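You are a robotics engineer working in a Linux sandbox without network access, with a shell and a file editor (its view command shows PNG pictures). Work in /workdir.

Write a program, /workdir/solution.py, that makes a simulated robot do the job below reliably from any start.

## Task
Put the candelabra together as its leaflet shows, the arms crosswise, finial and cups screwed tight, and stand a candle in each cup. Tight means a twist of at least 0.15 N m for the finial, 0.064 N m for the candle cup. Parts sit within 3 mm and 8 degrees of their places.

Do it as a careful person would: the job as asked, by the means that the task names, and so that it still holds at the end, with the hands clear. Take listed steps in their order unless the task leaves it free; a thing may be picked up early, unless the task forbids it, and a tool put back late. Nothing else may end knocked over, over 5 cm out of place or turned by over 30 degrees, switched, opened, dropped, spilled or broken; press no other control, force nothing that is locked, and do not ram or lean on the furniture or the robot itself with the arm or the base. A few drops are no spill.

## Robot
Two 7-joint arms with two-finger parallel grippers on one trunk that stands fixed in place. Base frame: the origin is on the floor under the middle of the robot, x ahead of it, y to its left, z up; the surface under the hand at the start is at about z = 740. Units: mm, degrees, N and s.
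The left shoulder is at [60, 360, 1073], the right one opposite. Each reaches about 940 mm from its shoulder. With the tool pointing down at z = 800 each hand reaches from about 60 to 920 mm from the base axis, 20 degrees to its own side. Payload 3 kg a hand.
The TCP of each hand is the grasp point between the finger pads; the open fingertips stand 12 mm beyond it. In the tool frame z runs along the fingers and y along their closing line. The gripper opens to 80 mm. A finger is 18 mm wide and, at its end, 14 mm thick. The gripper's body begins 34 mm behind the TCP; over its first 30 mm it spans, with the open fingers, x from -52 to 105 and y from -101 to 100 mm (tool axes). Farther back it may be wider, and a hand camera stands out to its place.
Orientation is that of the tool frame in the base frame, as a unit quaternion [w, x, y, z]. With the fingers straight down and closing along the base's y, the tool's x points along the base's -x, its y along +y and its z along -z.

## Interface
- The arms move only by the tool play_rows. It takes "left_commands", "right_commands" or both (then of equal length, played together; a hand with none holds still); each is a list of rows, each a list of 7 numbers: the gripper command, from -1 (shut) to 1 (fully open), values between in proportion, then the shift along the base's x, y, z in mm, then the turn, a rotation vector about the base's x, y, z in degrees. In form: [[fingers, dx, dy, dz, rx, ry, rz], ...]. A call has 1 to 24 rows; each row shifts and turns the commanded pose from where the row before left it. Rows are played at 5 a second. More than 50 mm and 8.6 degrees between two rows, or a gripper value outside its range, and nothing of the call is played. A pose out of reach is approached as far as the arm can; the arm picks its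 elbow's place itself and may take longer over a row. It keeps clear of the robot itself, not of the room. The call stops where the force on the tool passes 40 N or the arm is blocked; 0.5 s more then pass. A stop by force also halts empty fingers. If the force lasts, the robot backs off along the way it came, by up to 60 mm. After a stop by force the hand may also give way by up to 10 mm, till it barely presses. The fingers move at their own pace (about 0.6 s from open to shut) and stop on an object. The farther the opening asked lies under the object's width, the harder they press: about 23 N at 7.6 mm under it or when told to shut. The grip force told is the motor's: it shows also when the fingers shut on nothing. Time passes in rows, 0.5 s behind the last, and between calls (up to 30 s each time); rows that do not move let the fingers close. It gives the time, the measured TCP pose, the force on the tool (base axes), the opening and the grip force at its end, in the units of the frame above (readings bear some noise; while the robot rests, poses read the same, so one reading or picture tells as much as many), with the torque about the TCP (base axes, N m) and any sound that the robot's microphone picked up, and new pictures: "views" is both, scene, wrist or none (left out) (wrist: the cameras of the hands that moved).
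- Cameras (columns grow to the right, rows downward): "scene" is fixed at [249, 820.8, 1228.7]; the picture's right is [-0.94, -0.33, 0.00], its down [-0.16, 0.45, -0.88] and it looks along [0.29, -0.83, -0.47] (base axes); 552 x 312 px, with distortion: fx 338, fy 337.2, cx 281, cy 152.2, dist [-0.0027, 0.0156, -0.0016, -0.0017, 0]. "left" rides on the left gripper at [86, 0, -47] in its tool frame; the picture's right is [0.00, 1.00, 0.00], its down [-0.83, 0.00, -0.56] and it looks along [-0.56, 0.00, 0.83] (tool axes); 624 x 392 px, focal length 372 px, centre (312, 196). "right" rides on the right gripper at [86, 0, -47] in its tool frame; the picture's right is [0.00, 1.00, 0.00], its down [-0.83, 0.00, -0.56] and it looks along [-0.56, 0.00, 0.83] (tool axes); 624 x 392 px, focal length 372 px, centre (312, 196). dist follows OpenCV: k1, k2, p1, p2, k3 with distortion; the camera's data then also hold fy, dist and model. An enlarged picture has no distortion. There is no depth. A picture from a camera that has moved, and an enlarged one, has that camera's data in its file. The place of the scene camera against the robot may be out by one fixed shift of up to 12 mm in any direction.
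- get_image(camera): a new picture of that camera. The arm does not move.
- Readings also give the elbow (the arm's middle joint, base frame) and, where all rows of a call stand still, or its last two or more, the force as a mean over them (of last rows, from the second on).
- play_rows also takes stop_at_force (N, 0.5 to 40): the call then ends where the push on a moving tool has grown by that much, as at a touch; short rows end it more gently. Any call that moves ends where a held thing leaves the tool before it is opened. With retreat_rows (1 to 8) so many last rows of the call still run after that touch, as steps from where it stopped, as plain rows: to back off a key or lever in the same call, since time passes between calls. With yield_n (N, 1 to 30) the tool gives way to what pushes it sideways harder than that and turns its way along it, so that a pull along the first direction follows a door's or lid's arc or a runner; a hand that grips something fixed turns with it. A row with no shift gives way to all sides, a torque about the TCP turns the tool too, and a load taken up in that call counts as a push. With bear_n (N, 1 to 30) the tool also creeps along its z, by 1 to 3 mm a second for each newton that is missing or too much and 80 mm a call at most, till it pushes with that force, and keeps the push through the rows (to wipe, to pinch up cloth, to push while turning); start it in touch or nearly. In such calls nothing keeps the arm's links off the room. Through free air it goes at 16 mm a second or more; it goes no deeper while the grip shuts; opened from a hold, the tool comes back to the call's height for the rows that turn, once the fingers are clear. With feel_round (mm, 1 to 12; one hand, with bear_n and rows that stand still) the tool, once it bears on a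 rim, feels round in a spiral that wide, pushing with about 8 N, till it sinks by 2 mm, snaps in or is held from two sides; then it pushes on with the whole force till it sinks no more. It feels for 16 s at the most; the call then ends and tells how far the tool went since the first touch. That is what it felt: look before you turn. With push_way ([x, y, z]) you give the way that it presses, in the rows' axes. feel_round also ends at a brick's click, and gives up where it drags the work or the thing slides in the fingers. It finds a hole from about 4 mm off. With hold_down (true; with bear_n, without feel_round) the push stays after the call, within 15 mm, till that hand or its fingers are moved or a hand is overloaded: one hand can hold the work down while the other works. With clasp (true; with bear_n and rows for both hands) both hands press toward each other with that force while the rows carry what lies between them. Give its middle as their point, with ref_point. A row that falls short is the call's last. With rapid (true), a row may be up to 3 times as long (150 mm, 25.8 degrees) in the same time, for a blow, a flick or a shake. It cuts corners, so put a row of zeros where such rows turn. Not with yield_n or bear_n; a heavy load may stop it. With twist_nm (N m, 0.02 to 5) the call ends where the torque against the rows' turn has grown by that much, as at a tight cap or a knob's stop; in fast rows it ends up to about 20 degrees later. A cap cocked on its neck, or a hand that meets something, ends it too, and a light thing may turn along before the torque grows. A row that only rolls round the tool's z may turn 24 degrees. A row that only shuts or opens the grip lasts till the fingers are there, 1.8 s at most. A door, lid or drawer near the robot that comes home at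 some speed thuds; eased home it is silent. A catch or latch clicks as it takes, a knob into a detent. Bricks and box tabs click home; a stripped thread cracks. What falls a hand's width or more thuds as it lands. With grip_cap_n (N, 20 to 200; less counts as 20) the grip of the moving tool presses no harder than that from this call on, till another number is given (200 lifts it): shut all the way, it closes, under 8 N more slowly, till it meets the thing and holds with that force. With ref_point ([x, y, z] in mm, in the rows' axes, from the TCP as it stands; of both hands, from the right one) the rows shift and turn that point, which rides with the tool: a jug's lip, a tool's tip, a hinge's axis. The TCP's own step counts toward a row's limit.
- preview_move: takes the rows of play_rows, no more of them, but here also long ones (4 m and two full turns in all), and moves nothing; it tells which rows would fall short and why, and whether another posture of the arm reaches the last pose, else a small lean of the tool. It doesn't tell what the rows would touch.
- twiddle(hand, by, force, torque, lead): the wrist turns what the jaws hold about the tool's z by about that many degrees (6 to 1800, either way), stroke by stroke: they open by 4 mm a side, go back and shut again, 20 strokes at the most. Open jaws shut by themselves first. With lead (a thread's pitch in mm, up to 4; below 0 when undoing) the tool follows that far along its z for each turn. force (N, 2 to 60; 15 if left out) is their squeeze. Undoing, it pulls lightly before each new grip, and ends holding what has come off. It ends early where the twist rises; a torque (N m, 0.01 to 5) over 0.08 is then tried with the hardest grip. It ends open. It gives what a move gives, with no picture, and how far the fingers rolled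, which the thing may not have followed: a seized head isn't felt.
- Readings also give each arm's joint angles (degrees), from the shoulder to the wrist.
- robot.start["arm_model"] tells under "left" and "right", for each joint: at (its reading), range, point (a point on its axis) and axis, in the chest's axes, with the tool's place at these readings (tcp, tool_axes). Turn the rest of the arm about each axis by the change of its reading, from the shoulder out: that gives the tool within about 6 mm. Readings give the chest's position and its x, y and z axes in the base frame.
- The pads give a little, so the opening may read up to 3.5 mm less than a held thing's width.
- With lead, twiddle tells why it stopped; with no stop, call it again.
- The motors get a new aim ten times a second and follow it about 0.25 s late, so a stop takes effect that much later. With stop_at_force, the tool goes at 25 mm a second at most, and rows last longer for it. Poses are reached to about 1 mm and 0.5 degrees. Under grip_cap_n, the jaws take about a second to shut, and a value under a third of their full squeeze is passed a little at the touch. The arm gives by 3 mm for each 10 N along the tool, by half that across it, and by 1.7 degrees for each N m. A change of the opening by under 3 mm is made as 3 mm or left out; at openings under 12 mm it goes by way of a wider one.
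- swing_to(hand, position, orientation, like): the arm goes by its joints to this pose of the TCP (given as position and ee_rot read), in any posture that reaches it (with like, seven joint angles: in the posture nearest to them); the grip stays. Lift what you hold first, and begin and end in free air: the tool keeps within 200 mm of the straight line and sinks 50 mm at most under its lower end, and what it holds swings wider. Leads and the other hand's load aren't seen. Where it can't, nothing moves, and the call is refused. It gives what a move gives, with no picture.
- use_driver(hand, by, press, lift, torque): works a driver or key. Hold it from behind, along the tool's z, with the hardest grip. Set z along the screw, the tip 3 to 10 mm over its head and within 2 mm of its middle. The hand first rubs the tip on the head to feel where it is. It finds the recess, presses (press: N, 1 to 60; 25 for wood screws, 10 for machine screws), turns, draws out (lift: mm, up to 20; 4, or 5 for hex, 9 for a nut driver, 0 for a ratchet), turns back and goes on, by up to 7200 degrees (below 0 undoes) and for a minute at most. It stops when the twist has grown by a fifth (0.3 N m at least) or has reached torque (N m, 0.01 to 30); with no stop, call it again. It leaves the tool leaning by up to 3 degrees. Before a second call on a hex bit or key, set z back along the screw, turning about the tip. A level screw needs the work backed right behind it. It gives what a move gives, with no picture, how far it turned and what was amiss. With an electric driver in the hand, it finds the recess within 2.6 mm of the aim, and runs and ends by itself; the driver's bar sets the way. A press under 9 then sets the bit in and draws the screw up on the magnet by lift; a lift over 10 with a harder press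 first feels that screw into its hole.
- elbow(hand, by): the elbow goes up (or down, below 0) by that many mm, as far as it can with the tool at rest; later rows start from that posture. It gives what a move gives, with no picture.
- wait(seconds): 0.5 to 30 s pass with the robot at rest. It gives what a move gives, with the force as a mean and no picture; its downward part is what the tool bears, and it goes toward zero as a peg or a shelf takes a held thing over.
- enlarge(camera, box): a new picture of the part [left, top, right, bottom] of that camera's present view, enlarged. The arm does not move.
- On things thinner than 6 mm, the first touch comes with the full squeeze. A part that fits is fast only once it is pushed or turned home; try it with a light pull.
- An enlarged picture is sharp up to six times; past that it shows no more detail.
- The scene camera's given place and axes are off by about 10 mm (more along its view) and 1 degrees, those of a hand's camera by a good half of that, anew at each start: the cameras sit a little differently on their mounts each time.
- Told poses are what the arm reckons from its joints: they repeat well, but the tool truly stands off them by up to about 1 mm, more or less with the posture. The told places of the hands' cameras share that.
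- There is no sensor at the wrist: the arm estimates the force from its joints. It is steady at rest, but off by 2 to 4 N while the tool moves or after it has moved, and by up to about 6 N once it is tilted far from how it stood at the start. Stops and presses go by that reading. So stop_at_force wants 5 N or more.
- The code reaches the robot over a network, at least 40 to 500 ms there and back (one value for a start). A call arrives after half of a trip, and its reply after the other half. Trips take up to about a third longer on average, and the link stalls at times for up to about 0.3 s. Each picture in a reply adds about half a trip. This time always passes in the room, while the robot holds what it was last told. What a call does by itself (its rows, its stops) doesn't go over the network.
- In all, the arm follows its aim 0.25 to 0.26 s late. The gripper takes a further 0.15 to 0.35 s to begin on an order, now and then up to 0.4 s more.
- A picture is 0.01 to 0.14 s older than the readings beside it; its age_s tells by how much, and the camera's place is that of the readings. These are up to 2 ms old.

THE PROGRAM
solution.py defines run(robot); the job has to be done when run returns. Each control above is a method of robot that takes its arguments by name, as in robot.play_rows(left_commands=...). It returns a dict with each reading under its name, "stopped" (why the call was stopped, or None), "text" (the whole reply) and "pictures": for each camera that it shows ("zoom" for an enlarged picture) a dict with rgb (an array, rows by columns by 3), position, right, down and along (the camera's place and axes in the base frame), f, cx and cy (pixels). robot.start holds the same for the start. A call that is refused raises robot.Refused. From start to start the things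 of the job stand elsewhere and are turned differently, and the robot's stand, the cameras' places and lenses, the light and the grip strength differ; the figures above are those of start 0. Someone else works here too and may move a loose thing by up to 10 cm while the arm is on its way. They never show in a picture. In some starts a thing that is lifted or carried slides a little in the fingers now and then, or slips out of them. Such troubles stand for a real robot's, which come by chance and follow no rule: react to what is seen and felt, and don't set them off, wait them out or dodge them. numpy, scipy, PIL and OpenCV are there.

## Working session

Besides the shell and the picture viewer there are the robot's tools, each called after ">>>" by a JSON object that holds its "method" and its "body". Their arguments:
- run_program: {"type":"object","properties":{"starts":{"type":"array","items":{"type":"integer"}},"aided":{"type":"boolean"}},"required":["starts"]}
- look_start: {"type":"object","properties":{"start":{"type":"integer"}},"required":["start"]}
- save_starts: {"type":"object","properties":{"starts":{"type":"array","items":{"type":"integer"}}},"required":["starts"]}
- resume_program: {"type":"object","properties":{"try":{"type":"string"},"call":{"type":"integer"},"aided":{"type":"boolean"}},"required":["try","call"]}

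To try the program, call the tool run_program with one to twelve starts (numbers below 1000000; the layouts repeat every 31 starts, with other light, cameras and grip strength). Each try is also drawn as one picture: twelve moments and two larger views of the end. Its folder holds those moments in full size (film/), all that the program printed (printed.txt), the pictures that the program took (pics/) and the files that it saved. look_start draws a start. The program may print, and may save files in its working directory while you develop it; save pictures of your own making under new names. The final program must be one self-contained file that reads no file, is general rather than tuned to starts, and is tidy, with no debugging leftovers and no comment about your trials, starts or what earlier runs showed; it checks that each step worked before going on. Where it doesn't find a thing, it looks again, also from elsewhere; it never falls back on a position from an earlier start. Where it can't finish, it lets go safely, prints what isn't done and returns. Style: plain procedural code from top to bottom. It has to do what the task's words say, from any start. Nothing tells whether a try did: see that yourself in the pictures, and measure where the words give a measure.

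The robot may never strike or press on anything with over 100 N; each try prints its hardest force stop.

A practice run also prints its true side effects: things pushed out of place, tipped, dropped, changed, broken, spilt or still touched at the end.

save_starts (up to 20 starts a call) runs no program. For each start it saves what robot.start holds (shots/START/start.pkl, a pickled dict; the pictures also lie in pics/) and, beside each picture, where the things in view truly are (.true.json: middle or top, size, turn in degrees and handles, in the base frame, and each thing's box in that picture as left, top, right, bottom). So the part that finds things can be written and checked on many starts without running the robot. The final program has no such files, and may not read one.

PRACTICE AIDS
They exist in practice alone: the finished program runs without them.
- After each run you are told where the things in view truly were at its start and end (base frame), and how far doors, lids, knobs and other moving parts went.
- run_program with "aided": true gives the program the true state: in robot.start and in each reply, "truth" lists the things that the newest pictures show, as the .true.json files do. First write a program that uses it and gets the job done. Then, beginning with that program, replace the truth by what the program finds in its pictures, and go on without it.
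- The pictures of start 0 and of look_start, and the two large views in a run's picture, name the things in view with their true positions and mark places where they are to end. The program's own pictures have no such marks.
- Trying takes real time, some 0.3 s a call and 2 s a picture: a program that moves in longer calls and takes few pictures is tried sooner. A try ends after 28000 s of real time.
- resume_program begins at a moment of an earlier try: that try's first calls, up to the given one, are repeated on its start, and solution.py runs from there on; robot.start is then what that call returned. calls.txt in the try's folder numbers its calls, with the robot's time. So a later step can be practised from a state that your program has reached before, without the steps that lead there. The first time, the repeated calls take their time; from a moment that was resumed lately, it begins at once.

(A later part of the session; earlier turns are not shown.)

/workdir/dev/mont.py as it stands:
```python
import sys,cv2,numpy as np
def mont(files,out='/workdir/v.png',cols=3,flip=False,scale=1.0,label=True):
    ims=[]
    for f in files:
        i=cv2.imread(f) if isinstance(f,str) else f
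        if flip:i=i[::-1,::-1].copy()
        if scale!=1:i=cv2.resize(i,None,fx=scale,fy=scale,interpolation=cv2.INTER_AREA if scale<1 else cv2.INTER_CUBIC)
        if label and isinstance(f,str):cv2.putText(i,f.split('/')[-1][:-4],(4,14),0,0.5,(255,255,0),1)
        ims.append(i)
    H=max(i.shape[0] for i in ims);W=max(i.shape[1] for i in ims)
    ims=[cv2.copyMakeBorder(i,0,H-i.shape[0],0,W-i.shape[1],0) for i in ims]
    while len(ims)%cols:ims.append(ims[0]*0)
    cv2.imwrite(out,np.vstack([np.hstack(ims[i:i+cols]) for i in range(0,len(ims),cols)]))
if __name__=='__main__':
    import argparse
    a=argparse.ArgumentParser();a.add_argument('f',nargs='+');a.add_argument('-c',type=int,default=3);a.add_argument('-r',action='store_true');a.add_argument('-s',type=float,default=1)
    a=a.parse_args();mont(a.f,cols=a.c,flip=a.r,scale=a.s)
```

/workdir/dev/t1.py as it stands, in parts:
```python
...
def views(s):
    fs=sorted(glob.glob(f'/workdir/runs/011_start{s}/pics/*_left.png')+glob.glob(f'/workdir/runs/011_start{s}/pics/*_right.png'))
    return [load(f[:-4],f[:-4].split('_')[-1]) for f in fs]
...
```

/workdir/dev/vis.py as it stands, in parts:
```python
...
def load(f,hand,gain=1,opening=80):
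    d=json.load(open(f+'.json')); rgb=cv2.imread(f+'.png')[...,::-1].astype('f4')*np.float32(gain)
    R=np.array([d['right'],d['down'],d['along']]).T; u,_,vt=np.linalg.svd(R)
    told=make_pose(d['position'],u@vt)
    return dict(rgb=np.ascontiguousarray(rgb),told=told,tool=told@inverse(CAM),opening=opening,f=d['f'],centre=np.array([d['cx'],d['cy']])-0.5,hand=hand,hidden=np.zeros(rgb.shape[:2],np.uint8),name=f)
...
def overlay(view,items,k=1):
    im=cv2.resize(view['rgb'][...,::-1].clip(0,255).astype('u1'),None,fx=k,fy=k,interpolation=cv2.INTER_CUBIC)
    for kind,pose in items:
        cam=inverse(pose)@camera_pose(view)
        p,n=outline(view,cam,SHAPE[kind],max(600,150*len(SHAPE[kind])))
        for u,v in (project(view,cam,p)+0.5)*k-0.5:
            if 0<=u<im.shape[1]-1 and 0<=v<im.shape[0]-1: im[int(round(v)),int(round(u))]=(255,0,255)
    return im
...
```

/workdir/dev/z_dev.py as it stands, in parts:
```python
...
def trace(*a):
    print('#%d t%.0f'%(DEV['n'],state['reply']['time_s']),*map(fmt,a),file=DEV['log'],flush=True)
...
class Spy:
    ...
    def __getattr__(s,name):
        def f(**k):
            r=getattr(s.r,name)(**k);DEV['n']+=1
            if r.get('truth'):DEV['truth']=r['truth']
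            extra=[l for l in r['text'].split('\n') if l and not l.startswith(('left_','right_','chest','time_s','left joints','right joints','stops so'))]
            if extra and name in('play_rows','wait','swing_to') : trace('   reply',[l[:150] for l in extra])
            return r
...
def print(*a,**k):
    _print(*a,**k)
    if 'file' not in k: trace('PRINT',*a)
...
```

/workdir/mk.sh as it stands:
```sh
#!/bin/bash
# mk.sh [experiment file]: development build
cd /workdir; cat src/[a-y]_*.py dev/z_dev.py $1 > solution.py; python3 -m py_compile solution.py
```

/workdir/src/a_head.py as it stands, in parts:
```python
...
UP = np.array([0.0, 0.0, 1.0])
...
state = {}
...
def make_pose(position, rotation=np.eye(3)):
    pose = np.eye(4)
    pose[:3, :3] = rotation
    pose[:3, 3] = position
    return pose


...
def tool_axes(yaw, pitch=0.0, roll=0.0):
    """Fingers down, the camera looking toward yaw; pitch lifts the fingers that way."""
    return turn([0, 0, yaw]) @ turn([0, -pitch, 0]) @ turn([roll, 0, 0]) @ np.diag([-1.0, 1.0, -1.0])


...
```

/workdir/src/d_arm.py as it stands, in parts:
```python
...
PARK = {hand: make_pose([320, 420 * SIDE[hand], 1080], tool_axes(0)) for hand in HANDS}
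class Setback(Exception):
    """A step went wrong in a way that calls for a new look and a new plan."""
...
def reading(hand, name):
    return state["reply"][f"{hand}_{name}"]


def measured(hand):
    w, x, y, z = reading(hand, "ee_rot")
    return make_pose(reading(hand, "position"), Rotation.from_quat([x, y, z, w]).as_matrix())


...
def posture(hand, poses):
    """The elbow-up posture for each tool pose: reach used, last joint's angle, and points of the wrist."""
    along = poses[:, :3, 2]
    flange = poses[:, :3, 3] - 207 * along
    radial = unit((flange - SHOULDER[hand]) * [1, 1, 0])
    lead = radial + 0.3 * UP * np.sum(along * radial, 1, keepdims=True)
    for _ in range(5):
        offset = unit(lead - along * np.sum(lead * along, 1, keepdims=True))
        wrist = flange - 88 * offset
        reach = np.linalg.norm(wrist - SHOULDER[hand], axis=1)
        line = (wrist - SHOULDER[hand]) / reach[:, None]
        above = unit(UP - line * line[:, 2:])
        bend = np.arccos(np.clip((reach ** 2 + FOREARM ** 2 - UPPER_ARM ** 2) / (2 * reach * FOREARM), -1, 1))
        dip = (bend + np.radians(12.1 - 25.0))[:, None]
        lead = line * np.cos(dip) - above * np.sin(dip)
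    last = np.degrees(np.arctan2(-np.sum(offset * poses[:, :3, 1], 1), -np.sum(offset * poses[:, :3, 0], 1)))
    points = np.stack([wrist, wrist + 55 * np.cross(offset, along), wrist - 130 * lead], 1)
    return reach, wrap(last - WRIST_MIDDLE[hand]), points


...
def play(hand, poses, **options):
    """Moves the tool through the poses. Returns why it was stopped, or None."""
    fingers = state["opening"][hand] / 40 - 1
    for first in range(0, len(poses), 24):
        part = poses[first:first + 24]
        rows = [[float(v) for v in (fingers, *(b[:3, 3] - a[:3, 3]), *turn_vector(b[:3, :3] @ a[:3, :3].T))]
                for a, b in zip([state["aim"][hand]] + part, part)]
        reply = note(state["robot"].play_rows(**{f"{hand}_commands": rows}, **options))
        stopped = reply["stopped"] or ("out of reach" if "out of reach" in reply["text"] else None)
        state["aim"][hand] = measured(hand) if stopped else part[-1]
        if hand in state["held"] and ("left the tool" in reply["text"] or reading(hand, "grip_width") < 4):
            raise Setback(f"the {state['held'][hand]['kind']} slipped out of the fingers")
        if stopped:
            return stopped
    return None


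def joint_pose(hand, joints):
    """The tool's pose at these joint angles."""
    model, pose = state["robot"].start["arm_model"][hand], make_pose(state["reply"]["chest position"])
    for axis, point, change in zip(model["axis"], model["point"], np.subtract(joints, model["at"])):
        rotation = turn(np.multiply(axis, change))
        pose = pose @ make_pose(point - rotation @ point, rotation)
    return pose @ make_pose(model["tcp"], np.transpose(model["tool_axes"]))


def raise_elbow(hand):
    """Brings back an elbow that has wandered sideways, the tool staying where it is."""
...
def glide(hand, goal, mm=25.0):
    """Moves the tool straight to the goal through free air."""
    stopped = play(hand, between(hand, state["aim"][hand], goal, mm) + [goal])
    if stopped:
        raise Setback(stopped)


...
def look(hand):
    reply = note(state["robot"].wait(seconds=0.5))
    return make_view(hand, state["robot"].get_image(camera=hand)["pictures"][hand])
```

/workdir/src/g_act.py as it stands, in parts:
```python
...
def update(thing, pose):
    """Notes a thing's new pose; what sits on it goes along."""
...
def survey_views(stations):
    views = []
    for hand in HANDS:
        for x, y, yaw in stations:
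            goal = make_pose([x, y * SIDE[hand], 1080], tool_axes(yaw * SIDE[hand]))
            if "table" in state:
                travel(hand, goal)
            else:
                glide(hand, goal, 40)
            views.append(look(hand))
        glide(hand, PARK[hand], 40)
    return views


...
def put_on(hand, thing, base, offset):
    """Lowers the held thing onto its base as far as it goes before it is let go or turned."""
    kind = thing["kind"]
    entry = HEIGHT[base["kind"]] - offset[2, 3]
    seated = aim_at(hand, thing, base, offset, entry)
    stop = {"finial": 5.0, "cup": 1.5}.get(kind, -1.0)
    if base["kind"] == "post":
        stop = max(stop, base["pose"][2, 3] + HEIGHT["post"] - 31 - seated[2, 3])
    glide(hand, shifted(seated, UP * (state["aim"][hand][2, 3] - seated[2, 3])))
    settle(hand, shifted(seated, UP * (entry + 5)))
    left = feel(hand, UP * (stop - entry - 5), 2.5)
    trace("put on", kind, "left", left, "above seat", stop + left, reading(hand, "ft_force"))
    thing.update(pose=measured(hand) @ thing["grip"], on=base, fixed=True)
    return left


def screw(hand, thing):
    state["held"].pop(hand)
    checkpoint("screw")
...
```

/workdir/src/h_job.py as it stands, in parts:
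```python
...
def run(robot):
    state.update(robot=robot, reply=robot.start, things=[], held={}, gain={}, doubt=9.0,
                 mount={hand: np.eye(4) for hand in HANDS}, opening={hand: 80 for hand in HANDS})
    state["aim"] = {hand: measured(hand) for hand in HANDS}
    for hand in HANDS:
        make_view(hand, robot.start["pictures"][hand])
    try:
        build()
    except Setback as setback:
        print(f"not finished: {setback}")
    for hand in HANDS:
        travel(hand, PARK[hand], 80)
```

>>> {"method": "run_program", "body": {"starts": [3]}}

```text
start 3: the program ran to its end; ended at 84 s after 27 calls; force stops 0; side effects: none; picture: runs/015_start3/film.png
truly, at the start (base frame, mm): candelabra foot middle [615.0, -89.0, 813.0], turned -78.0 degrees; bell cover middle [769.0, -47.0, 758.0], turned 105.0 degrees; long arm middle [463.0, 307.0, 752.0], turned -8.0 degrees; black bead middle [801.0, 225.0, 758.0], turned 67.0 degrees; short arm middle [640.0, 120.0, 751.0], turned 79.0 degrees; collar middle [432.0, 156.0, 746.0], turned -35.0 degrees; votive candle middle [410.0, -337.0, 763.0], turned -47.0 degrees; votive candle middle [558.0, -450.0, 763.0], turned 24.0 degrees; votive candle middle [463.0, -273.0, 763.0], turned 173.0 degrees; votive candle middle [606.0, -320.0, 763.0], turned -13.0 degrees; finial middle [817.0, 368.0, 753.0], turned 51.0 degrees; candle cup middle [460.0, -200.0, 759.0], turned 13.0 degrees; candle cup middle [759.0, -278.0, 759.0], turned -90.0 degrees; candle cup middle [791.0, -472.0, 759.0], turned 13.0 degrees; candle cup middle [743.0, -198.0, 759.0], turned 77.0 degrees
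truly, at the end (base frame, mm): candelabra foot middle [615.0, -89.0, 813.0], turned -78.0 degrees; bell cover middle [769.0, -47.0, 758.0], turned 105.0 degrees; long arm middle [463.0, 307.0, 752.0], turned -8.0 degrees; black bead middle [801.0, 225.0, 758.0], turned 67.0 degrees; short arm middle [640.0, 120.0, 751.0], turned 79.0 degrees; collar middle [432.0, 156.0, 746.0], turned -35.0 degrees; votive candle middle [410.0, -337.0, 763.0], turned -47.0 degrees; votive candle middle [558.0, -450.0, 763.0], turned 24.0 degrees; votive candle middle [463.0, -273.0, 763.0], turned 173.0 degrees; votive candle middle [606.0, -320.0, 763.0], turned -13.0 degrees; finial middle [817.0, 368.0, 753.0], turned 51.0 degrees; candle cup middle [460.0, -200.0, 759.0], turned 13.0 degrees; candle cup middle [759.0, -278.0, 759.0], turned -90.0 degrees; candle cup middle [791.0, -472.0, 759.0], turned 13.0 degrees; candle cup middle [743.0, -198.0, 759.0], turned 77.0 degrees
```

```bash
cd /workdir; cat runs/015_start3/log.txt | cut -c1-260 | grep -v PRINT
```

```text
#0 t0 ['stopped', 'text', 'time_s', 'left_position', 'left_ee_rot', 'left_ft_force', 'left_ft_torque', 'left_grip_width', 'left_gripper_force', 'left_joint angles', 'left_elbow', 'right_position', 'right_ee_rot', 'right_ft_force', 'right_ft_torque', 'right_gri
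#3 t8 go [579.8, 60.0, 999.9] [-120.0, 0.1, -0.1] elbow [204.0, 306.1, 1360.9] j [8.8, 14.0, 22.4, 112.3, -6.3, 55.0, -85.8] fk [-0.2, 0.3, 0.3] model [-90.1]
#4 t9    up [580.1, 59.8, 999.8] [-119.9, 0.2, -0.1] elbow [191.0, 284.0, 1362.0] j [30.3, 13.1, -0.3, 112.3, 0.3, 54.7, -90.2] fk [-0.4, -0.4, -0.1] model [-90.0]
#5 t13 go [320.5, 420.4, 1079.8] [-0.2, -0.2, -0.2] elbow [-153.1, 351.8, 1320.0] j [-5.0, -55.3, -7.1, 162.1, -5.9, 73.3, -7.5] fk [-0.1, 0.0, -0.2] model [-13.4]
#5 t13    up [320.5, 420.4, 1079.8] [-0.2, -0.2, -0.2] elbow [-153.1, 351.8, 1320.0] j [-5.0, -55.3, -7.1, 162.1, -5.9, 73.3, -7.5] fk [-0.1, 0.0, -0.2] model [-13.4]
#6 t17 go [579.8, -100.4, 1000.2] [49.9, -0.0, 0.0] elbow [264.9, 248.0, 1301.0] j [18.9, 32.4, 28.5, 87.3, -16.5, 64.5, 100.7] fk [0.0, 0.4, -0.2] model [91.4]
#7 t19    up [579.8, -99.6, 1000.0] [50.1, -0.2, 0.1] elbow [229.9, 210.0, 1308.0] j [41.2, 29.3, 0.3, 87.7, 0.1, 63.0, 91.4] fk [0.2, -0.4, 0.4] model [91.5]
#8 t22 go [780.4, 399.7, 1000.5] [0.0, 29.8, -0.1] elbow [260.0, 374.9, 1330.0] j [-5.2, 23.3, 2.2, 108.4, 2.8, 18.6, -5.9] fk [-0.1, 0.1, 0.2] model [-4.9]
#8 t22    up [780.4, 399.7, 1000.5] [0.0, 29.8, -0.1] elbow [260.0, 374.9, 1330.0] j [-5.2, 23.3, 2.2, 108.4, 2.8, 18.6, -5.9] fk [-0.1, 0.1, 0.2] model [-4.9]
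#9 t26 go [599.6, 300.7, 999.9] [-90.0, 37.9, 0.3] elbow [176.0, 399.1, 1375.9] j [-46.7, 8.9, 44.1, 124.6, 38.5, 57.5, -116.5] fk [-0.1, -0.4, 0.3] model [-105.7]
#10 t28    up [599.5, 300.1, 1000.7] [-90.0, 38.1, 0.2] elbow [178.0, 369.0, 1376.9] j [-4.8, 6.7, 0.7, 123.8, 44.5, 61.3, -120.2] fk [0.2, 0.6, -0.3] model [-105.7]
#11 t30 go [599.8, 300.0, 1000.3] [-149.8, 38.0, -0.2] elbow [262.0, 369.0, 1329.0] j [-4.6, 23.7, 4.8, 95.9, 16.2, 94.1, -153.2] fk [0.2, 0.2, -0.0] model [-147.2]
#11 t30    up [599.8, 300.0, 1000.3] [-149.8, 38.0, -0.2] elbow [262.0, 369.0, 1329.0] j [-4.6, 23.7, 4.8, 95.9, 16.2, 94.1, -153.2] fk [0.2, 0.2, -0.0] model [-147.2]
#13 t40 go [600.2, 200.6, 1000.2] [59.8, -45.2, -0.2] elbow [237.0, 346.0, 1346.9] j [5.1, 18.3, -1.4, 107.6, 40.5, 80.8, 47.2] fk [-0.1, 0.6, 0.1] model [60.8]
#13 t40    up [600.2, 200.6, 1000.2] [59.8, -45.2, -0.2] elbow [237.0, 346.0, 1346.9] j [5.1, 18.3, -1.4, 107.6, 40.5, 80.8, 47.2] fk [-0.1, 0.6, 0.1] model [60.8]
#14 t43 go [319.4, 419.9, 1079.2] [-0.1, 0.2, 0.0] elbow [-158.9, 382.0, 1314.0] j [1.2, -56.7, -12.4, 162.3, -10.7, 73.8, -2.8] fk [0.3, 0.2, 0.4] model [-13.2]
#15 t45    up [319.6, 419.5, 1079.7] [-0.1, -0.0, 0.0] elbow [-147.9, 313.1, 1320.9] j [-12.8, -55.3, -0.1, 162.4, -0.1, 72.9, -12.9] fk [0.1, 0.0, -0.1] model [-13.0]
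#16 t49 go [578.3, -60.0, 999.6] [120.2, 0.0, 0.2] elbow [192.0, -287.0, 1363.0] j [27.3, 12.9, 2.9, 112.7, -0.8, 54.6, -89.4] fk [-0.1, -0.3, -0.6] model [90.1]
#16 t49    up [578.3, -60.0, 999.6] [120.2, 0.0, 0.2] elbow [192.0, -287.0, 1363.0] j [27.3, 12.9, 2.9, 112.7, -0.8, 54.6, -89.4] fk [-0.1, -0.3, -0.6] model [90.1]
#17 t53 go [319.6, -420.2, 1080.1] [-0.1, 0.1, 0.3] elbow [-153.0, -340.9, 1320.0] j [-7.1, -55.5, -5.4, 162.3, -4.3, 73.1, -8.8] fk [0.1, -0.1, -0.1] model [13.2]
#17 t53    up [319.6, -420.2, 1080.1] [-0.1, 0.1, 0.3] elbow [-153.0, -340.9, 1320.0] j [-7.1, -55.5, -5.4, 162.3, -4.3, 73.1, -8.8] fk [0.1, -0.1, -0.1] model [13.2]
#18 t57 go [579.0, 100.6, 1000.4] [-49.9, 0.1, 0.0] elbow [268.0, -250.9, 1299.9] j [17.1, 32.9, 30.9, 87.2, -18.0, 64.9, 101.6] fk [0.6, -0.2, 0.5] model [-91.5]
#19 t58    up [579.5, 100.6, 1000.1] [-49.8, 0.1, 0.2] elbow [229.9, -210.0, 1307.9] j [41.4, 29.3, 0.2, 87.8, -0.2, 62.9, 91.5] fk [0.0, -0.1, -0.4] model [-91.4]
#20 t62 go [780.3, -399.5, 1000.1] [-0.3, 29.9, 0.1] elbow [260.0, -375.0, 1329.9] j [-5.0, 23.4, 2.0, 108.5, 2.7, 18.3, -5.5] fk [-0.0, -0.1, -0.7] model [4.5]
#20 t62    up [780.3, -399.5, 1000.1] [-0.3, 29.9, 0.1] elbow [260.0, -375.0, 1329.9] j [-5.0, 23.4, 2.0, 108.5, 2.7, 18.3, -5.5] fk [-0.0, -0.1, -0.7] model [4.5]
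#21 t66 go [599.2, -300.7, 1000.0] [90.2, 37.8, -0.1] elbow [176.1, -399.0, 1376.3] j [-46.5, 9.0, 43.9, 124.4, 38.1, 57.8, -116.3] fk [0.2, 0.5, 0.2] model [105.8]
#22 t68    up [599.6, -299.5, 1000.4] [90.0, 37.9, 0.0] elbow [178.9, -368.9, 1376.8] j [-4.8, 6.7, 0.8, 123.7, 44.2, 61.3, -120.0] fk [0.5, -0.9, 0.3] model [105.6]
#23 t70 go [600.5, -300.3, 1000.2] [149.9, 37.9, 0.2] elbow [263.0, -368.9, 1329.0] j [-4.6, 23.8, 4.9, 95.8, 16.1, 94.2, -153.3] fk [-0.4, 0.8, -0.3] model [147.4]
#23 t70    up [600.5, -300.3, 1000.2] [149.9, 37.9, 0.2] elbow [263.0, -368.9, 1329.0] j [-4.6, 23.8, 4.9, 95.8, 16.1, 94.2, -153.3] fk [-0.4, 0.8, -0.3] model [147.4]
#25 t80 go [600.4, -200.1, 999.8] [-60.2, -44.8, -0.1] elbow [237.0, -346.1, 1347.0] j [5.2, 18.4, -1.3, 107.5, 40.3, 80.7, 47.6] fk [-0.4, 0.3, -0.1] model [-61.2]
#25 t80    up [600.4, -200.1, 999.8] [-60.2, -44.8, -0.1] elbow [237.0, -346.1, 1347.0] j [5.2, 18.4, -1.3, 107.5, 40.3, 80.7, 47.6] fk [-0.4, 0.3, -0.1] model [-61.2]
#26 t83 go [319.6, -420.1, 1079.4] [0.1, 0.2, 0.1] elbow [-158.8, -383.1, 1313.9] j [1.3, -56.6, -12.5, 162.2, -10.7, 73.8, -2.8] fk [0.4, -0.1, 0.5] model [13.3]
#27 t84    up [320.1, -420.6, 1080.1] [0.1, 0.0, 0.1] elbow [-147.9, -315.0, 1321.0] j [-12.4, -55.2, -0.7, 162.3, -0.5, 72.9, -12.7] fk [-0.2, 0.1, -0.1] model [13.3]
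```

```bash
cd /workdir; python3 - <<'E'
p='src/d_arm.py';s=open(p).read()
s=s.replace("dip = (bend + np.radians(12.1 - 25.0))[:, None]","dip = (bend + np.radians(12.1))[:, None]")
s=s.replace("wrist - 130 * lead], 1)","wrist - 130 * lead - 30 * UP], 1)")
open(p,'w').write(s)
E
cat dev/vis.py; cd dev; python3 - <<'E'
from vis import *
for x,y,z,yaw,pitch,j in ((600,300,1000,-90,38,-120.2),(600,200,1000,60,-45,47.2),(600,300,1000,-150,38,-153.2),(780,400,1000,0,30,-5.9)):
    P=make_pose([x,y,z],tool_axes(yaw,pitch))[None]
    r=posture('left',P);print(r[0],r[1]-45,j)
E
```

```text
import sys,json,glob,os,time
sys.path.insert(0,'/workdir')
for n in sorted(glob.glob('/workdir/src/[a-y]_*.py')): exec(compile(open(n).read(),n,'exec'))
from mont import mont
CAM=make_pose([86,0,-47],np.array([[0,1,0],[-0.8261,0,-0.5635],[-0.5635,0,0.8261]]).T)
def reset():
    state.clear(); state.update(mount={h:np.eye(4) for h in HANDS},things=[],held={},doubt=9.0)
def load(f,hand,gain=1,opening=80):
    d=json.load(open(f+'.json')); rgb=cv2.imread(f+'.png')[...,::-1].astype('f4')*np.float32(gain)
    R=np.array([d['right'],d['down'],d['along']]).T; u,_,vt=np.linalg.svd(R)
    told=make_pose(d['position'],u@vt)
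    return dict(rgb=np.ascontiguousarray(rgb),told=told,tool=told@inverse(CAM),opening=opening,f=d['f'],centre=np.array([d['cx'],d['cy']])-0.5,hand=hand,hidden=np.zeros(rgb.shape[:2],np.uint8),name=f)
def run_views(folder):
    g={h:100/np.median(load(f'{folder}/pics/000_{h}',h)['rgb'][:280].reshape(-1,3),0) for h in HANDS}
    fs=sorted(glob.glob(f'{folder}/pics/*_left.png')+glob.glob(f'{folder}/pics/*_right.png'))
    return [load(f[:-4],h,g[h]) for f in fs for h in [f[:-4].split('_')[-1]]]
def overlay(view,items,k=1):
    im=cv2.resize(view['rgb'][...,::-1].clip(0,255).astype('u1'),None,fx=k,fy=k,interpolation=cv2.INTER_CUBIC)
    for kind,pose in items:
        cam=inverse(pose)@camera_pose(view)
        p,n=outline(view,cam,SHAPE[kind],max(600,150*len(SHAPE[kind])))
        for u,v in (project(view,cam,p)+0.5)*k-0.5:
            if 0<=u<im.shape[1]-1 and 0<=v<im.shape[0]-1: im[int(round(v)),int(round(u))]=(255,0,255)
    return im
NAME={'candelabra foot':'foot','black bead':'bead','candle cup':'cup','votive candle':'candle','candelabra leaflet':'leaflet'}
def truth(s):
    th={}
    for c in ['scene','left','right']:
        for t in json.load(open(f'/workdir/shots/{s}/pics/000_{c}.true.json'))['things']:
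            th[(t['name'],tuple(t['centre']))]=dict(t,kind=NAME.get(t['name'],t['name']))
    return list(th.values())
reset()
[479.62329368] [-120.15064553] -120.2
[549.48403809] [47.55375327] 47.2
[593.76155933] [-154.53949517] -153.2
[545.27359063] [-7.20666356] -5.9
```

```bash
cd /workdir; python3 - <<'E'
p='src/d_arm.py';s=open(p).read()
s=s.replace('state["robot"].start["arm_model"][hand]','state["model"][hand]')
open(p,'w').write(s)
p='src/h_job.py';s=open(p).read()
s=s.replace('state.update(robot=robot, reply=robot.start, things=[]','state.update(robot=robot, reply=robot.start, model=robot.start["arm_model"], things=[]')
open(p,'w').write(s)
p='src/f_plan.py';s=open(p).read()
s=s.replace('''    if stopped:
        raise Setback(stopped)


def lifted_clear''','''    if stopped:
        raise Setback(stopped)
    raise_elbow(hand)


def lifted_clear''')
open(p,'w').write(s)
p='src/g_act.py';s=open(p).read()
s=s.replace('''                glide(hand, goal, 40)
            views.append(look(hand))
        glide(hand, PARK[hand], 40)
''','''                glide(hand, goal, 40)
                raise_elbow(hand)
            views.append(look(hand))
        glide(hand, PARK[hand], 40)
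''')
s=s.replace('''    trace("put on", kind, "left", left, "above seat", stop + left, reading(hand, "ft_force"))
''','''    trace("put on", kind, "left", left, "above seat", stop + left, reading(hand, "ft_force"))
    if stop + left > max(stop, 0) + 3:
        before = measured(hand)
        play(hand, [state["aim"][hand]] * 3, bear_n=8, feel_round=4)
        state["aim"][hand] = measured(hand)
        trace("felt", measured(hand)[:3, 3] - before[:3, 3])
''')
open(p,'w').write(s)
E
sed -i 's/\[l\[:150\] for l in extra\]/[l[:260] for l in extra]/' dev/z_dev.py; ./mk.sh
```

```text
(no output)
```

>>> {"method": "run_program", "body": {"starts": [3], "aided": true}}

```text
start 3: the program ran to its end; ended at 1170 s after 485 calls; force stops 2, the hardest at 41 N; side effects: none; picture: runs/016_start3/film.png
truly, at the start (base frame, mm): candelabra foot middle [615.0, -89.0, 813.0], turned -78.0 degrees; bell cover middle [769.0, -47.0, 758.0], turned 105.0 degrees; long arm middle [463.0, 307.0, 752.0], turned -8.0 degrees; black bead middle [801.0, 225.0, 758.0], turned 67.0 degrees; short arm middle [640.0, 120.0, 751.0], turned 79.0 degrees; collar middle [432.0, 156.0, 746.0], turned -35.0 degrees; votive candle middle [410.0, -337.0, 763.0], turned -47.0 degrees; votive candle middle [558.0, -450.0, 763.0], turned 24.0 degrees; votive candle middle [463.0, -273.0, 763.0], turned 173.0 degrees; votive candle middle [606.0, -320.0, 763.0], turned -13.0 degrees; finial middle [817.0, 368.0, 753.0], turned 51.0 degrees; candle cup middle [460.0, -200.0, 759.0], turned 13.0 degrees; candle cup middle [759.0, -278.0, 759.0], turned -90.0 degrees; candle cup middle [791.0, -472.0, 759.0], turned 13.0 degrees; candle cup middle [743.0, -198.0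, 759.0], turned 77.0 degrees
truly, at the end (base frame, mm): candelabra foot middle [588.0, -80.0, 812.0], turned -101.0 degrees; bell cover middle [588.0, -79.0, 778.0], turned 99.0 degrees; long arm middle [588.0, -80.0, 808.0], turned -11.0 degrees; black bead middle [588.0, -80.0, 828.0], turned 55.0 degrees; short arm middle [588.0, -80.0, 857.0], turned 79.0 degrees; collar middle [589.0, -80.0, 866.0], turned -44.0 degrees; votive candle middle [509.0, 77.0, 758.0], turned 43.0 degrees; votive candle middle [563.0, -128.0, 925.0], turned 25.0 degrees; votive candle middle [669.0, -14.0, 764.0], turned -85.0 degrees; votive candle middle [489.0, -60.0, 852.0], turned 13.0 degrees; finial middle [588.0, -80.0, 896.0], turned -108.0 degrees; candle cup middle [686.0, -99.0, 832.0], turned 77.0 degrees; candle cup middle [600.0, -17.0, 880.0], turned -62.0 degrees; candle cup middle [577.0, -143.0, 882.0], turned 162.0 degrees; candle cup middle [490.0, -61.0, 832.0], turned -99.0 degrees
setback: the finial is not where it was seen
```

```bash
cd /workdir; cat runs/016_start3/log.txt | cut -c1-330 | head -150
```

```text
#47 t62 CHECKPOINT surveyed
#47 t62   truth a foot[615, -89] y-78 t0 z740.0
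#47 t62 site <580.0,-60.0,740.0 y0.0 t0.0>
#47 t62 shift post right [8.0, -0.0, 0.0] <580.0,-60.0,740.0 y-0.0 t0.0>
#51 t80 hover post <616.3,-88.3,740.0 y11.6 t0.0> <616.3,-88.8,740.0 y8.0 t0.0>
#54 t86 width post 9.90 29.80
#58 t89 grip post [0.91, 0.7, 0.69] <-0.0,0.7,119.9 y179.9 t179.8> <0.3,0.3,119.9 y179.9 t179.8>
#62 t93    reply ["stopped in row 8 (right hand): the force on the tool changed by as much as was asked; the commanded pose now lies on the row's line, as far along as the tool got"]
#62 t95 set down post 1.50
#96 t146 CHECKPOINT site
#96 t146   truth a foot[578, -61] y-90 t0 z740.0
#99 t150 hover bell cover <770.6,-46.8,740.0 y146.4 t0.0> <769.8,-46.5,740.0 y146.4 t0.0>
#104 t157 width bell cover 24.60 29.80
#111 t164 grip bell cover [0.43, 0.41, 0.49] <-0.8,-0.2,39.7 y163.5 t180.0> <-0.4,0.0,39.7 y163.5 t180.0>
#111 t164 base post True <579.4,-59.8,740.0 y0.1 t0.0> <579.4,-59.5,740.2 y0.1 t0.0>
#117 t177 put on bell cover left 1.20 above seat 55.50 [-0.6, 0.9, -0.3]
#121 t181 seated bell cover True <580.3,-60.0,761.7 y0.1 t0.0> <579.4,-59.8,760.0 y0.1 t0.0>
#121 t181 CHECKPOINT bell cover
#121 t181   truth a foot[578, -61] y-90 t0 z740.0  cover[579, -60] y110 t0 z760.0
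#125 t190 hover long arm <462.2,307.0,740.0 y171.9 t0.0> <463.6,306.7,740.0 y172.0 t0.0>
#130 t197 width long arm 24.90 29.80
#138 t207 grip long arm [1.0, 0.98, 1.0] <0.3,0.0,14.0 y-0.2 t177.8> <0.0,0.1,14.0 y-0.1 t179.8>
#138 t207 base post True <579.1,-61.0,739.9 y0.1 t0.0> <579.4,-59.8,740.0 y0.1 t0.0>
#143 t212    reply ["stopped in row 11 (left hand): the force on the tool changed by as much as was asked; the commanded pose now lies on the row's line, as far along as the tool got"]
#143 t215 put on long arm left 29.66 above seat 73.70 [0.4, -2.2, -1.8]
#144 t215    reply ['the left tool went since the first touch: [-0.5, -0.2, -33.2]', 'stopped in row 3 (left hand): it sank and bears again, or is held from two sides; the commanded pose is now the measured one']
#144 t220 felt [-0.6, -0.4, -33.4]
#148 t224 seated long arm True <579.2,-61.0,793.9 y0.1 t0.0> <579.1,-61.0,795.9 y0.1 t0.0>
#148 t224 CHECKPOINT long arm
#148 t224   truth a foot[578, -61] y-90 t0 z740.0  cover[579, -60] y110 t0 z760.0 ng arm[578, -61] y0 t0 z796.0
#151 t228 hover bead <802.1,224.8,740.0 y0.0 t0.0> <802.0,225.0,740.0 y0.0 t0.0>
#156 t235 width bead 34.90 29.90
#163 t244 grip bead [0.95, 1.0, 1.0] <-0.2,0.1,24.8 y179.9 t179.8> <-0.4,0.1,24.8 y179.9 t179.8>
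#163 t244 base post True <579.4,-61.1,739.8 y0.1 t0.0> <579.1,-61.0,739.9 y0.1 t0.0>
#169 t255 put on bead left 0.19 above seat 19.40 [1.9, 1.2, -1.3]
#173 t259 seated bead True <579.3,-61.5,809.0 y0.1 t0.0> <579.4,-61.1,809.8 y0.1 t0.0>
#173 t259 CHECKPOINT bead
#173 t259   truth a foot[578, -61] y-90 t0 z740.0  cover[579, -60] y110 t0 z760.0 ng arm[578, -61] y0 t0 z796.0 k bead[578, -61] y66 t0 z810.0
#177 t265 hover short arm <640.8,119.7,740.0 y79.2 t0.0> <640.9,119.8,740.0 y79.1 t0.0>
#182 t273 width short arm 24.80 30.40
#189 t281 grip short arm [0.94, 0.94, 0.94] <0.5,0.1,14.6 y0.5 t179.1> <0.6,0.1,14.6 y0.1 t179.7>
#189 t281 base post True <579.2,-60.8,741.7 y0.1 t0.0> <579.4,-61.1,739.8 y0.1 t0.0>
#194 t290 put on short arm left 0.00 above seat -1.00 [0.0, -0.3, -1.5]
#198 t294 seated short arm True <579.8,-60.7,845.2 y90.5 t0.0> <579.2,-60.8,847.7 y90.1 t0.0>
#198 t294 CHECKPOINT short arm
#198 t294   truth a foot[578, -61] y-90 t0 z740.0  cover[579, -60] y110 t0 z760.0 ng arm[578, -61] y0 t0 z796.0 k bead[578, -61] y66 t0 z810.0 rt arm[579, -60] y90 t0 z846.0
#201 t298 hover collar <433.1,155.7,740.0 y128.0 t0.0> <433.5,156.0,740.0 y128.0 t0.0>
#204 t303 width collar 29.80 30.20
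#211 t311 grip collar [1.0, 1.0, 0.89] <-0.1,0.0,13.1 y-37.8 t179.8> <0.2,-0.0,13.1 y-37.8 t179.8>
#211 t311 base post True <579.2,-60.9,740.1 y0.1 t0.0> <579.2,-60.8,741.7 y0.1 t0.0>
#215 t316    reply ["stopped in row 14 (left hand): the force on the tool changed by as much as was asked; the commanded pose now lies on the row's line, as far along as the tool got"]
#215 t319 put on collar left 1.00 above seat 0.00 [-0.6, 0.3, -0.6]
#219 t323 seated collar True <579.8,-60.9,859.7 y0.1 t0.0> <579.2,-60.9,860.1 y0.1 t0.0>
#219 t323 CHECKPOINT collar
#219 t323   truth a foot[578, -61] y-90 t0 z740.0  cover[579, -60] y110 t0 z760.0 ng arm[578, -61] y0 t0 z796.0 k bead[578, -61] y66 t0 z810.0 rt arm[579, -60] y90 t0 z846.0 collar[579, -60] y-32 t0 z860.0
#219 t323 shift finial left [52.0, 30.0, 0.0] <720.0,360.0,740.0 y-69.0 t0.0>
#223 t334 hover finial <833.7,386.2,754.2 y-128.8 t91.5> <833.2,386.9,755.0 y-128.0 t92.8>
#228 t341 width finial 26.00 30.20
#231 t348    reply ['stopped (left hand): the force on the tool passed its limit at 40 N (the readings are from after the stop); the commanded pose is now the measured one']
#233 t350 grip finial [0.5, 0.57, 0.5] <-23.7,-0.0,15.6 y0.0 t117.5> <-24.0,-0.0,15.6 y0.0 t117.5>
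#235 t352    reply ['stopped in row 4 (left hand): the force on the tool passed its limit at 41 N (the readings are from after the stop); the commanded pose is now the measured one']
#235 t353 set down finial 8.50
#240 t360 PRINT setback: the finial is not where it was seen
#253 t378 hover finial <705.9,323.7,740.0 y128.2 t0.0> <706.0,323.7,740.0 y128.2 t0.0>
#258 t386 width finial 26.00 29.50
#265 t394 grip finial [0.72, 0.79, 0.9] <-1.2,0.0,34.3 y-18.5 t173.4> <-0.1,-0.1,32.3 y-18.4 t179.8>
#265 t394 base post False <579.2,-60.9,740.1 y0.1 t0.0> <579.2,-60.9,740.1 y0.1 t0.0>
#270 t402 put on finial left 0.40 above seat 5.40 [1.3, -2.6, -0.7]
#270 t402 CHECKPOINT screw
#270 t402   truth a foot[578, -61] y-90 t0 z740.0  cover[579, -60] y110 t0 z760.0 ng arm[578, -61] y0 t0 z796.0 k bead[578, -61] y66 t0 z810.0 rt arm[579, -60] y90 t0 z846.0 collar[579, -60] y-32 t0 z860.0 finial[577, -58] y103 t8 z878.0
#271 t470 twiddle ['stops so far: 2, the hardest at 41 N', 'fingers rolled: 1090.0', 'strokes: 7']
#272 t537 twiddle ['stops so far: 2, the hardest at 41 N', 'fingers rolled: 900.0', 'strokes: 6']
#273 t584 twiddle ['stops so far: 2, the hardest at 41 N', 'fingers rolled: 364.0', 'strokes: 5', 'stopped: the twist at the wrist rose to the torque asked for']
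#277 t588 seated finial True <578.3,-61.0,873.9 y0.1 t0.0> <579.2,-60.9,872.1 y0.1 t0.0>
#277 t588 CHECKPOINT finial
#277 t588   truth a foot[577, -63] y-92 t0 z740.0  cover[578, -62] y108 t0 z760.0 ng arm[577, -63] y-2 t0 z796.0 k bead[577, -63] y64 t0 z810.0 rt arm[578, -62] y88 t0 z846.0 collar[578, -62] y-35 t0 z860.0 finial[577, -63] y-99 t0 z872.0
#281 t598 hover cup <460.9,-199.2,740.0 y91.4 t0.0> <460.9,-199.3,740.0 y91.4 t0.0>
#286 t606 width cup 41.90 29.60
#293 t615 grip cup [0.39, 0.46, 0.57] <0.1,0.1,34.5 y58.6 t173.9> <0.0,0.1,35.3 y58.5 t179.9>
#293 t615 base long arm True <578.0,-61.5,796.6 y-2.1 t1.6> <579.3,-60.9,794.1 y0.1 t0.0>
#298 t622 put on cup left 3.60 above seat 5.10 [-1.4, 1.2, 6.6]
#299 t622    reply ['the right tool went since the first touch: [-1.4, -5.6, -1.3]', 'stopped in row 3 (right hand): it sank and bears again, or is held from two sides; the commanded pose is now the measured one']
#299 t635 felt [-1.1, -5.7, -1.3]
#299 t635 CHECKPOINT screw
#299 t635   truth a foot[580, -61] y-97 t0 z740.0  cover[580, -60] y103 t0 z760.0 ng arm[580, -61] y-7 t0 z796.0 k bead[579, -61] y59 t0 z810.0 rt arm[580, -60] y83 t0 z846.0 collar[580, -61] y-40 t0 z860.0 finial[580, -61] y-104 t0 z872.0 le cup[679, -73] y11 t0 z813.0
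#300 t705 twiddle ['stops so far: 2, the hardest at 41 N', 'fingers rolled: 242.0', 'strokes: 6']
#301 t718 twiddle ['stops so far: 2, the hardest at 41 N', 'fingers rolled: 1.0', 'strokes: 2', 'stopped: the twist at the wrist rose to the torque asked for']
#305 t722 seated cup False <678.2,-65.4,810.2 y-2.1 t1.6> <678.2,-65.4,810.2 y-2.1 t1.6>
#305 t722 CHECKPOINT cup
#305 t722   truth a foot[574, -62] y-95 t0 z740.0  cover[574, -61] y105 t0 z760.0 ng arm[574, -62] y-5 t0 z796.0 k bead[573, -62] y61 t0 z810.0 rt arm[574, -61] y85 t0 z846.0 collar[574, -61] y-38 t0 z860.0 finial[574, -62] y-103 t0 z872.0 le cup[673, -71] y87 t0 z812.0
#309 t727 hover cup <744.0,-197.4,740.0 y-143.2 t0.0> <744.1,-197.9,740.0 y-143.2 t0.0>
#314 t734 width cup 42.70 30.10
#321 t743 grip cup [0.45, 0.51, 0.57] <0.2,0.1,35.2 y63.2 t179.9> <0.1,0.1,35.2 y63.2 t179.9>
#321 t743 base long arm True <574.2,-57.3,792.6 y-3.4 t1.4> <578.0,-61.5,796.6 y-2.1 t1.6>
#326 t748    reply ["stopped in row 4 (right hand): the force on the tool changed by as much as was asked; the commanded pose now lies on the row's line, as far along as the tool got"]
#326 t750 put on cup left 7.00 above seat 8.50 [-1.3, 0.8, 1.4]
#327 t750    reply ['the right tool went since the first touch: [-1.7, -2.1, -5.7]', 'stopped in row 3 (right hand): it sank and bears again, or is held from two sides; the commanded pose is now the measured one']
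#327 t755 felt [-1.6, -2.3, -5.6]
#327 t755 CHECKPOINT screw
#327 t755   truth a foot[573, -62] y-95 t0 z740.0  cover[573, -61] y105 t0 z760.0 ng arm[573, -62] y-5 t0 z796.0 k bead[572, -62] y61 t0 z810.0 rt arm[573, -61] y85 t0 z846.0 collar[573, -61] y-38 t0 z860.0 finial[573, -62] y-103 t0 z872.0 le cup[672, -70] y88 t0 z812.0 le cup[473, -53] y-19 t0 z813.0
#328 t770 twiddle ['stops so far: 2, the hardest at 41 N', 'fingers rolled: 64.0', 'strokes: 3', 'stopped: the twist at the wrist rose to the torque asked for']
#332 t773 seated cup True <474.4,-51.4,811.6 y-3.4 t1.4> <474.7,-51.2,810.5 y-3.4 t1.4>
#332 t773 CHECKPOINT cup
#332 t773   truth a foot[573, -67] y-99 t0 z740.0  cover[573, -66] y101 t0 z760.0 ng arm[573, -67] y-9 t0 z796.0 k bead[572, -67] y57 t0 z810.0 rt arm[573, -66] y81 t0 z846.0 collar[573, -66] y-42 t0 z860.0 finial[573, -67] y-107 t0 z872.0 le cup[672, -82] y84 t0 z812.0 le cup[474, -51] y-98 t0 z813.0
#336 t779 hover cup <760.3,-276.7,740.0 y137.4 t0.0> <759.9,-277.7,740.0 y137.4 t0.0>
#341 t787 width cup 42.30 30.60
#348 t796 grip cup [0.4, 0.51, 0.54] <2.7,0.1,30.2 y-37.3 t179.9> <-0.3,0.1,35.4 y-37.3 t179.9>
#348 t796 base short arm True <573.6,-65.1,845.8 y81.3 t1.6> <579.8,-60.9,843.6 y90.5 t0.0>
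#353 t801    reply ["stopped in row 3 (right hand): the force on the tool changed by as much as was asked; the commanded pose now lies on the row's line, as far along as the tool got"]
#353 t802 put on cup left 11.50 above seat 13.00 [-0.2, -0.7, -0.2]
#354 t802    reply ['the right tool went since the first touch: [-3.0, 2.7, -6.4]', 'stopped in row 3 (right hand): it sank and bears again, or is held from two sides; the commanded pose is now the measured one']
#354 t809 felt [-3.1, 2.8, -6.5]
#354 t809 CHECKPOINT screw
#354 t809   truth a foot[573, -67] y-99 t0 z740.0  cover[573, -66] y101 t0 z760.0 ng arm[573, -66] y-9 t0 z796.0 k bead[572, -67] y57 t0 z810.0 rt arm[573, -66] y81 t0 z846.0 collar[573, -66] y-42 t0 z860.0 finial[573, -67] y-107 t0 z872.0 le cup[672, -82] y84 t0 z812.0 le cup[583, -3] y-71 t0 z863.0 le cup[474, -51] y-98 t0 z81
#355 t880 twiddle ['stops so far: 2, the hardest at 41 N', 'fingers rolled: 910.0', 'strokes: 6']
#356 t907 twiddle ['stops so far: 2, the hardest at 41 N', 'fingers rolled: 136.0', 'strokes: 3', 'stopped: the twist at the wrist rose to the torque asked for']
#360 t910 seated cup True <583.9,-1.3,859.0 y81.3 t1.6> <583.7,-1.9,860.6 y81.3 t1.6>
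#360 t910 CHECKPOINT cup
#360 t910   truth a foot[573, -66] y-99 t0 z740.0  cover[573, -66] y101 t0 z760.0 ng arm[573, -66] y-9 t0 z796.0 k bead[572, -66] y57 t0 z810.0 rt arm[573, -66] y81 t0 z846.0 collar[573, -66] y-42 t0 z860.0 finial[573, -66] y-107 t0 z872.0 le cup[672, -82] y84 t0 z812.0 le cup[583, -3] y-59 t0 z860.0 le cup[474, -51] y-98 t0 z81
#363 t916 hover cup <792.1,-470.8,740.0 y176.0 t0.0> <791.8,-470.9,740.0 y176.0 t0.0>
#368 t924 width cup 42.70 30.10
#376 t933 grip cup [0.53, 0.55, 0.72] <-1.0,-0.1,35.2 y24.2 t172.6> <0.7,-0.0,34.5 y24.0 t179.8>
#376 t933 base short arm True <573.7,-65.3,844.1 y81.0 t1.4> <573.6,-65.1,845.8 y81.3 t1.6>
#381 t939    reply ["stopped in row 6 (right hand): the force on the tool changed by as much as was asked; the commanded pose now lies on the row's line, as far along as the tool got"]
#381 t940 put on cup left 1.30 above seat 2.80 [-1.4, 0.4, 2.0]
#381 t940 CHECKPOINT screw
#381 t940   truth a foot[573, -66] y-99 t0 z740.0  cover[573, -66] y101 t0 z760.0 ng arm[573, -66] y-9 t0 z796.0 k bead[572, -66] y57 t0 z810.0 rt arm[573, -66] y81 t0 z846.0 collar[573, -66] y-42 t0 z860.0 finial[573, -66] y-107 t0 z872.0 le cup[672, -82] y84 t0 z812.0 le cup[583, -3] y-59 t0 z860.0 le cup[564, -127] y68 t7 z86
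#382 t981 twiddle ['stops so far: 2, the hardest at 41 N', 'fingers rolled: 216.0', 'strokes: 4', 'stopped: the grip shut on nothing']
#383 t983 twiddle ['stops so far: 2, the hardest at 41 N', 'fingers rolled: 0.0', 'strokes: 0', 'stopped: the jaws are shut, and hold nothing']
#384 t985 twiddle ['stops so far: 2, the hardest at 41 N', 'fingers rolled: 0.0', 'strokes: 0', 'stopped: the jaws are shut, and hold nothing']
#388 t989 seated cup False <563.9,-128.2,860.6 y81.0 t1.4> <563.9,-128.2,860.6 y81.0 t1.4>
#388 t989 CHECKPOINT cup
#388 t989   truth a foot[588, -80] y-101 t0 z740.0  cover[588, -79] y99 t0 z760.0 ng arm[588, -80] y-11 t0 z796.0 k bead[588, -80] y56 t0 z810.0 rt arm[589, -80] y80 t0 z846.0 collar[589, -80] y-43 t0 z860.0 finial[588, -80] y-108 t0 z872.0 le cup[600, -17] y-61 t0 z860.0 le cup[577, -143] y-173 t0 z863.0 le cup[490, -61] y-100 
#392 t995 hover candle <463.2,-271.4,740.0 y0.0 t0.0> <463.8,-271.8,740.0 y0.0 t0.0>
#397 t1002 width candle 34.20 30.30
#404 t1012 grip candle [0.28, 0.63, 0.6] <4.2,0.3,32.7 y139.8 t179.7> <0.1,0.2,41.0 y139.8 t179.7>
#404 t1012 base cup False <674.3,-63.1,806.7 y-3.4 t1.4> <674.3,-63.1,806.7 y-3.4 t1.4>
#407 t1015    reply ["stopped in row 4 (right hand): the force on the tool changed by as much as was asked; the commanded pose now lies on the row's line, as far along as the tool got"]
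#407 t1016 put on candle left 30.70 above seat 29.70 [0.9, 2.2, 3.9]
#408 t1016    reply ['the right tool went since the first touch: [-0.9, -1.2, -0.2]']
#408 t1034 felt [-1.6, -1.9, -0.4]
#412 t1038 seated candle False <674.6,-62.9,820.7 y-3.4 t1.4> <674.6,-62.9,820.7 y-3.4 t1.4>
#415 t1042 hover candle <606.5,-318.2,740.0 y0.0 t0.0> <607.2,-318.9,740.0 y0.0 t0.0>
#418 t1047 width candle 35.10 30.10
#427 t1058 grip candle [0.47, 0.45, 0.5] <-3.9,0.1,36.5 y149.3 t179.7> <-0.6,0.0,36.5 y149.3 t179.7>
#427 t1058 base cup True <491.1,-60.2,812.8 y-4.3 t0.4> <474.4,-51.4,811.6 y-3.4 t1.4>
#430 t1061    reply ["stopped in row 14 (right hand): the force on the tool changed by as much as was asked; the commanded pose now lies on the row's line, as far along as the tool got"]
#430 t1064 put on candle left 3.10 above seat 2.10 [-1.0, 0.7, 0.9]
#434 t1068 seated candle False <491.1,-60.3,826.8 y-4.3 t0.4> <491.1,-60.3,826.8 y-4.3 t0.4>
#438 t1073 hover candle <410.2,-335.7,740.0 y0.0 t0.0> <410.9,-336.1,740.0 y0.0 t0.0>
```

```bash
cd /workdir; cat > dev/aimv.py <<'E'
# python3 aimv.py RUN n1 n2 ... : overlays of kept views
from vis import *
import pickle
def get(run,name):
    st,views=pickle.load(open(f'/workdir/runs/{run}/{name}.pkl','rb'))
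    state.clear();state.update(st)
    return [dict(v,rgb=v['rgb'].astype('f4')) for v in views]
def show(views,extra=(),k=1):
    ims=[]
    for v in views:
        items=[(t['kind'],v['tool']@t['grip'] if state['held'].get(v['hand']) is t else t['pose']) for t in state['things'] if t['kind']!='leaflet']
        ims.append(overlay(v,items+list(extra),k))
    return ims
def grid(ims,c):
    while len(ims)%c: ims.append(ims[0]*0)
    return np.vstack([np.hstack(ims[i:i+c]) for i in range(0,len(ims),c)])
if __name__=='__main__':
    ims=[]
    for n in sys.argv[2:]: ims+=show(get(sys.argv[1],n if '_' in n else 'aim_'+n))
    cv2.imwrite('/workdir/v.png',grid(ims,2))
E
cd dev; python3 aimv.py 016_start3 111 265 293 404
```

```text
(no output)
```

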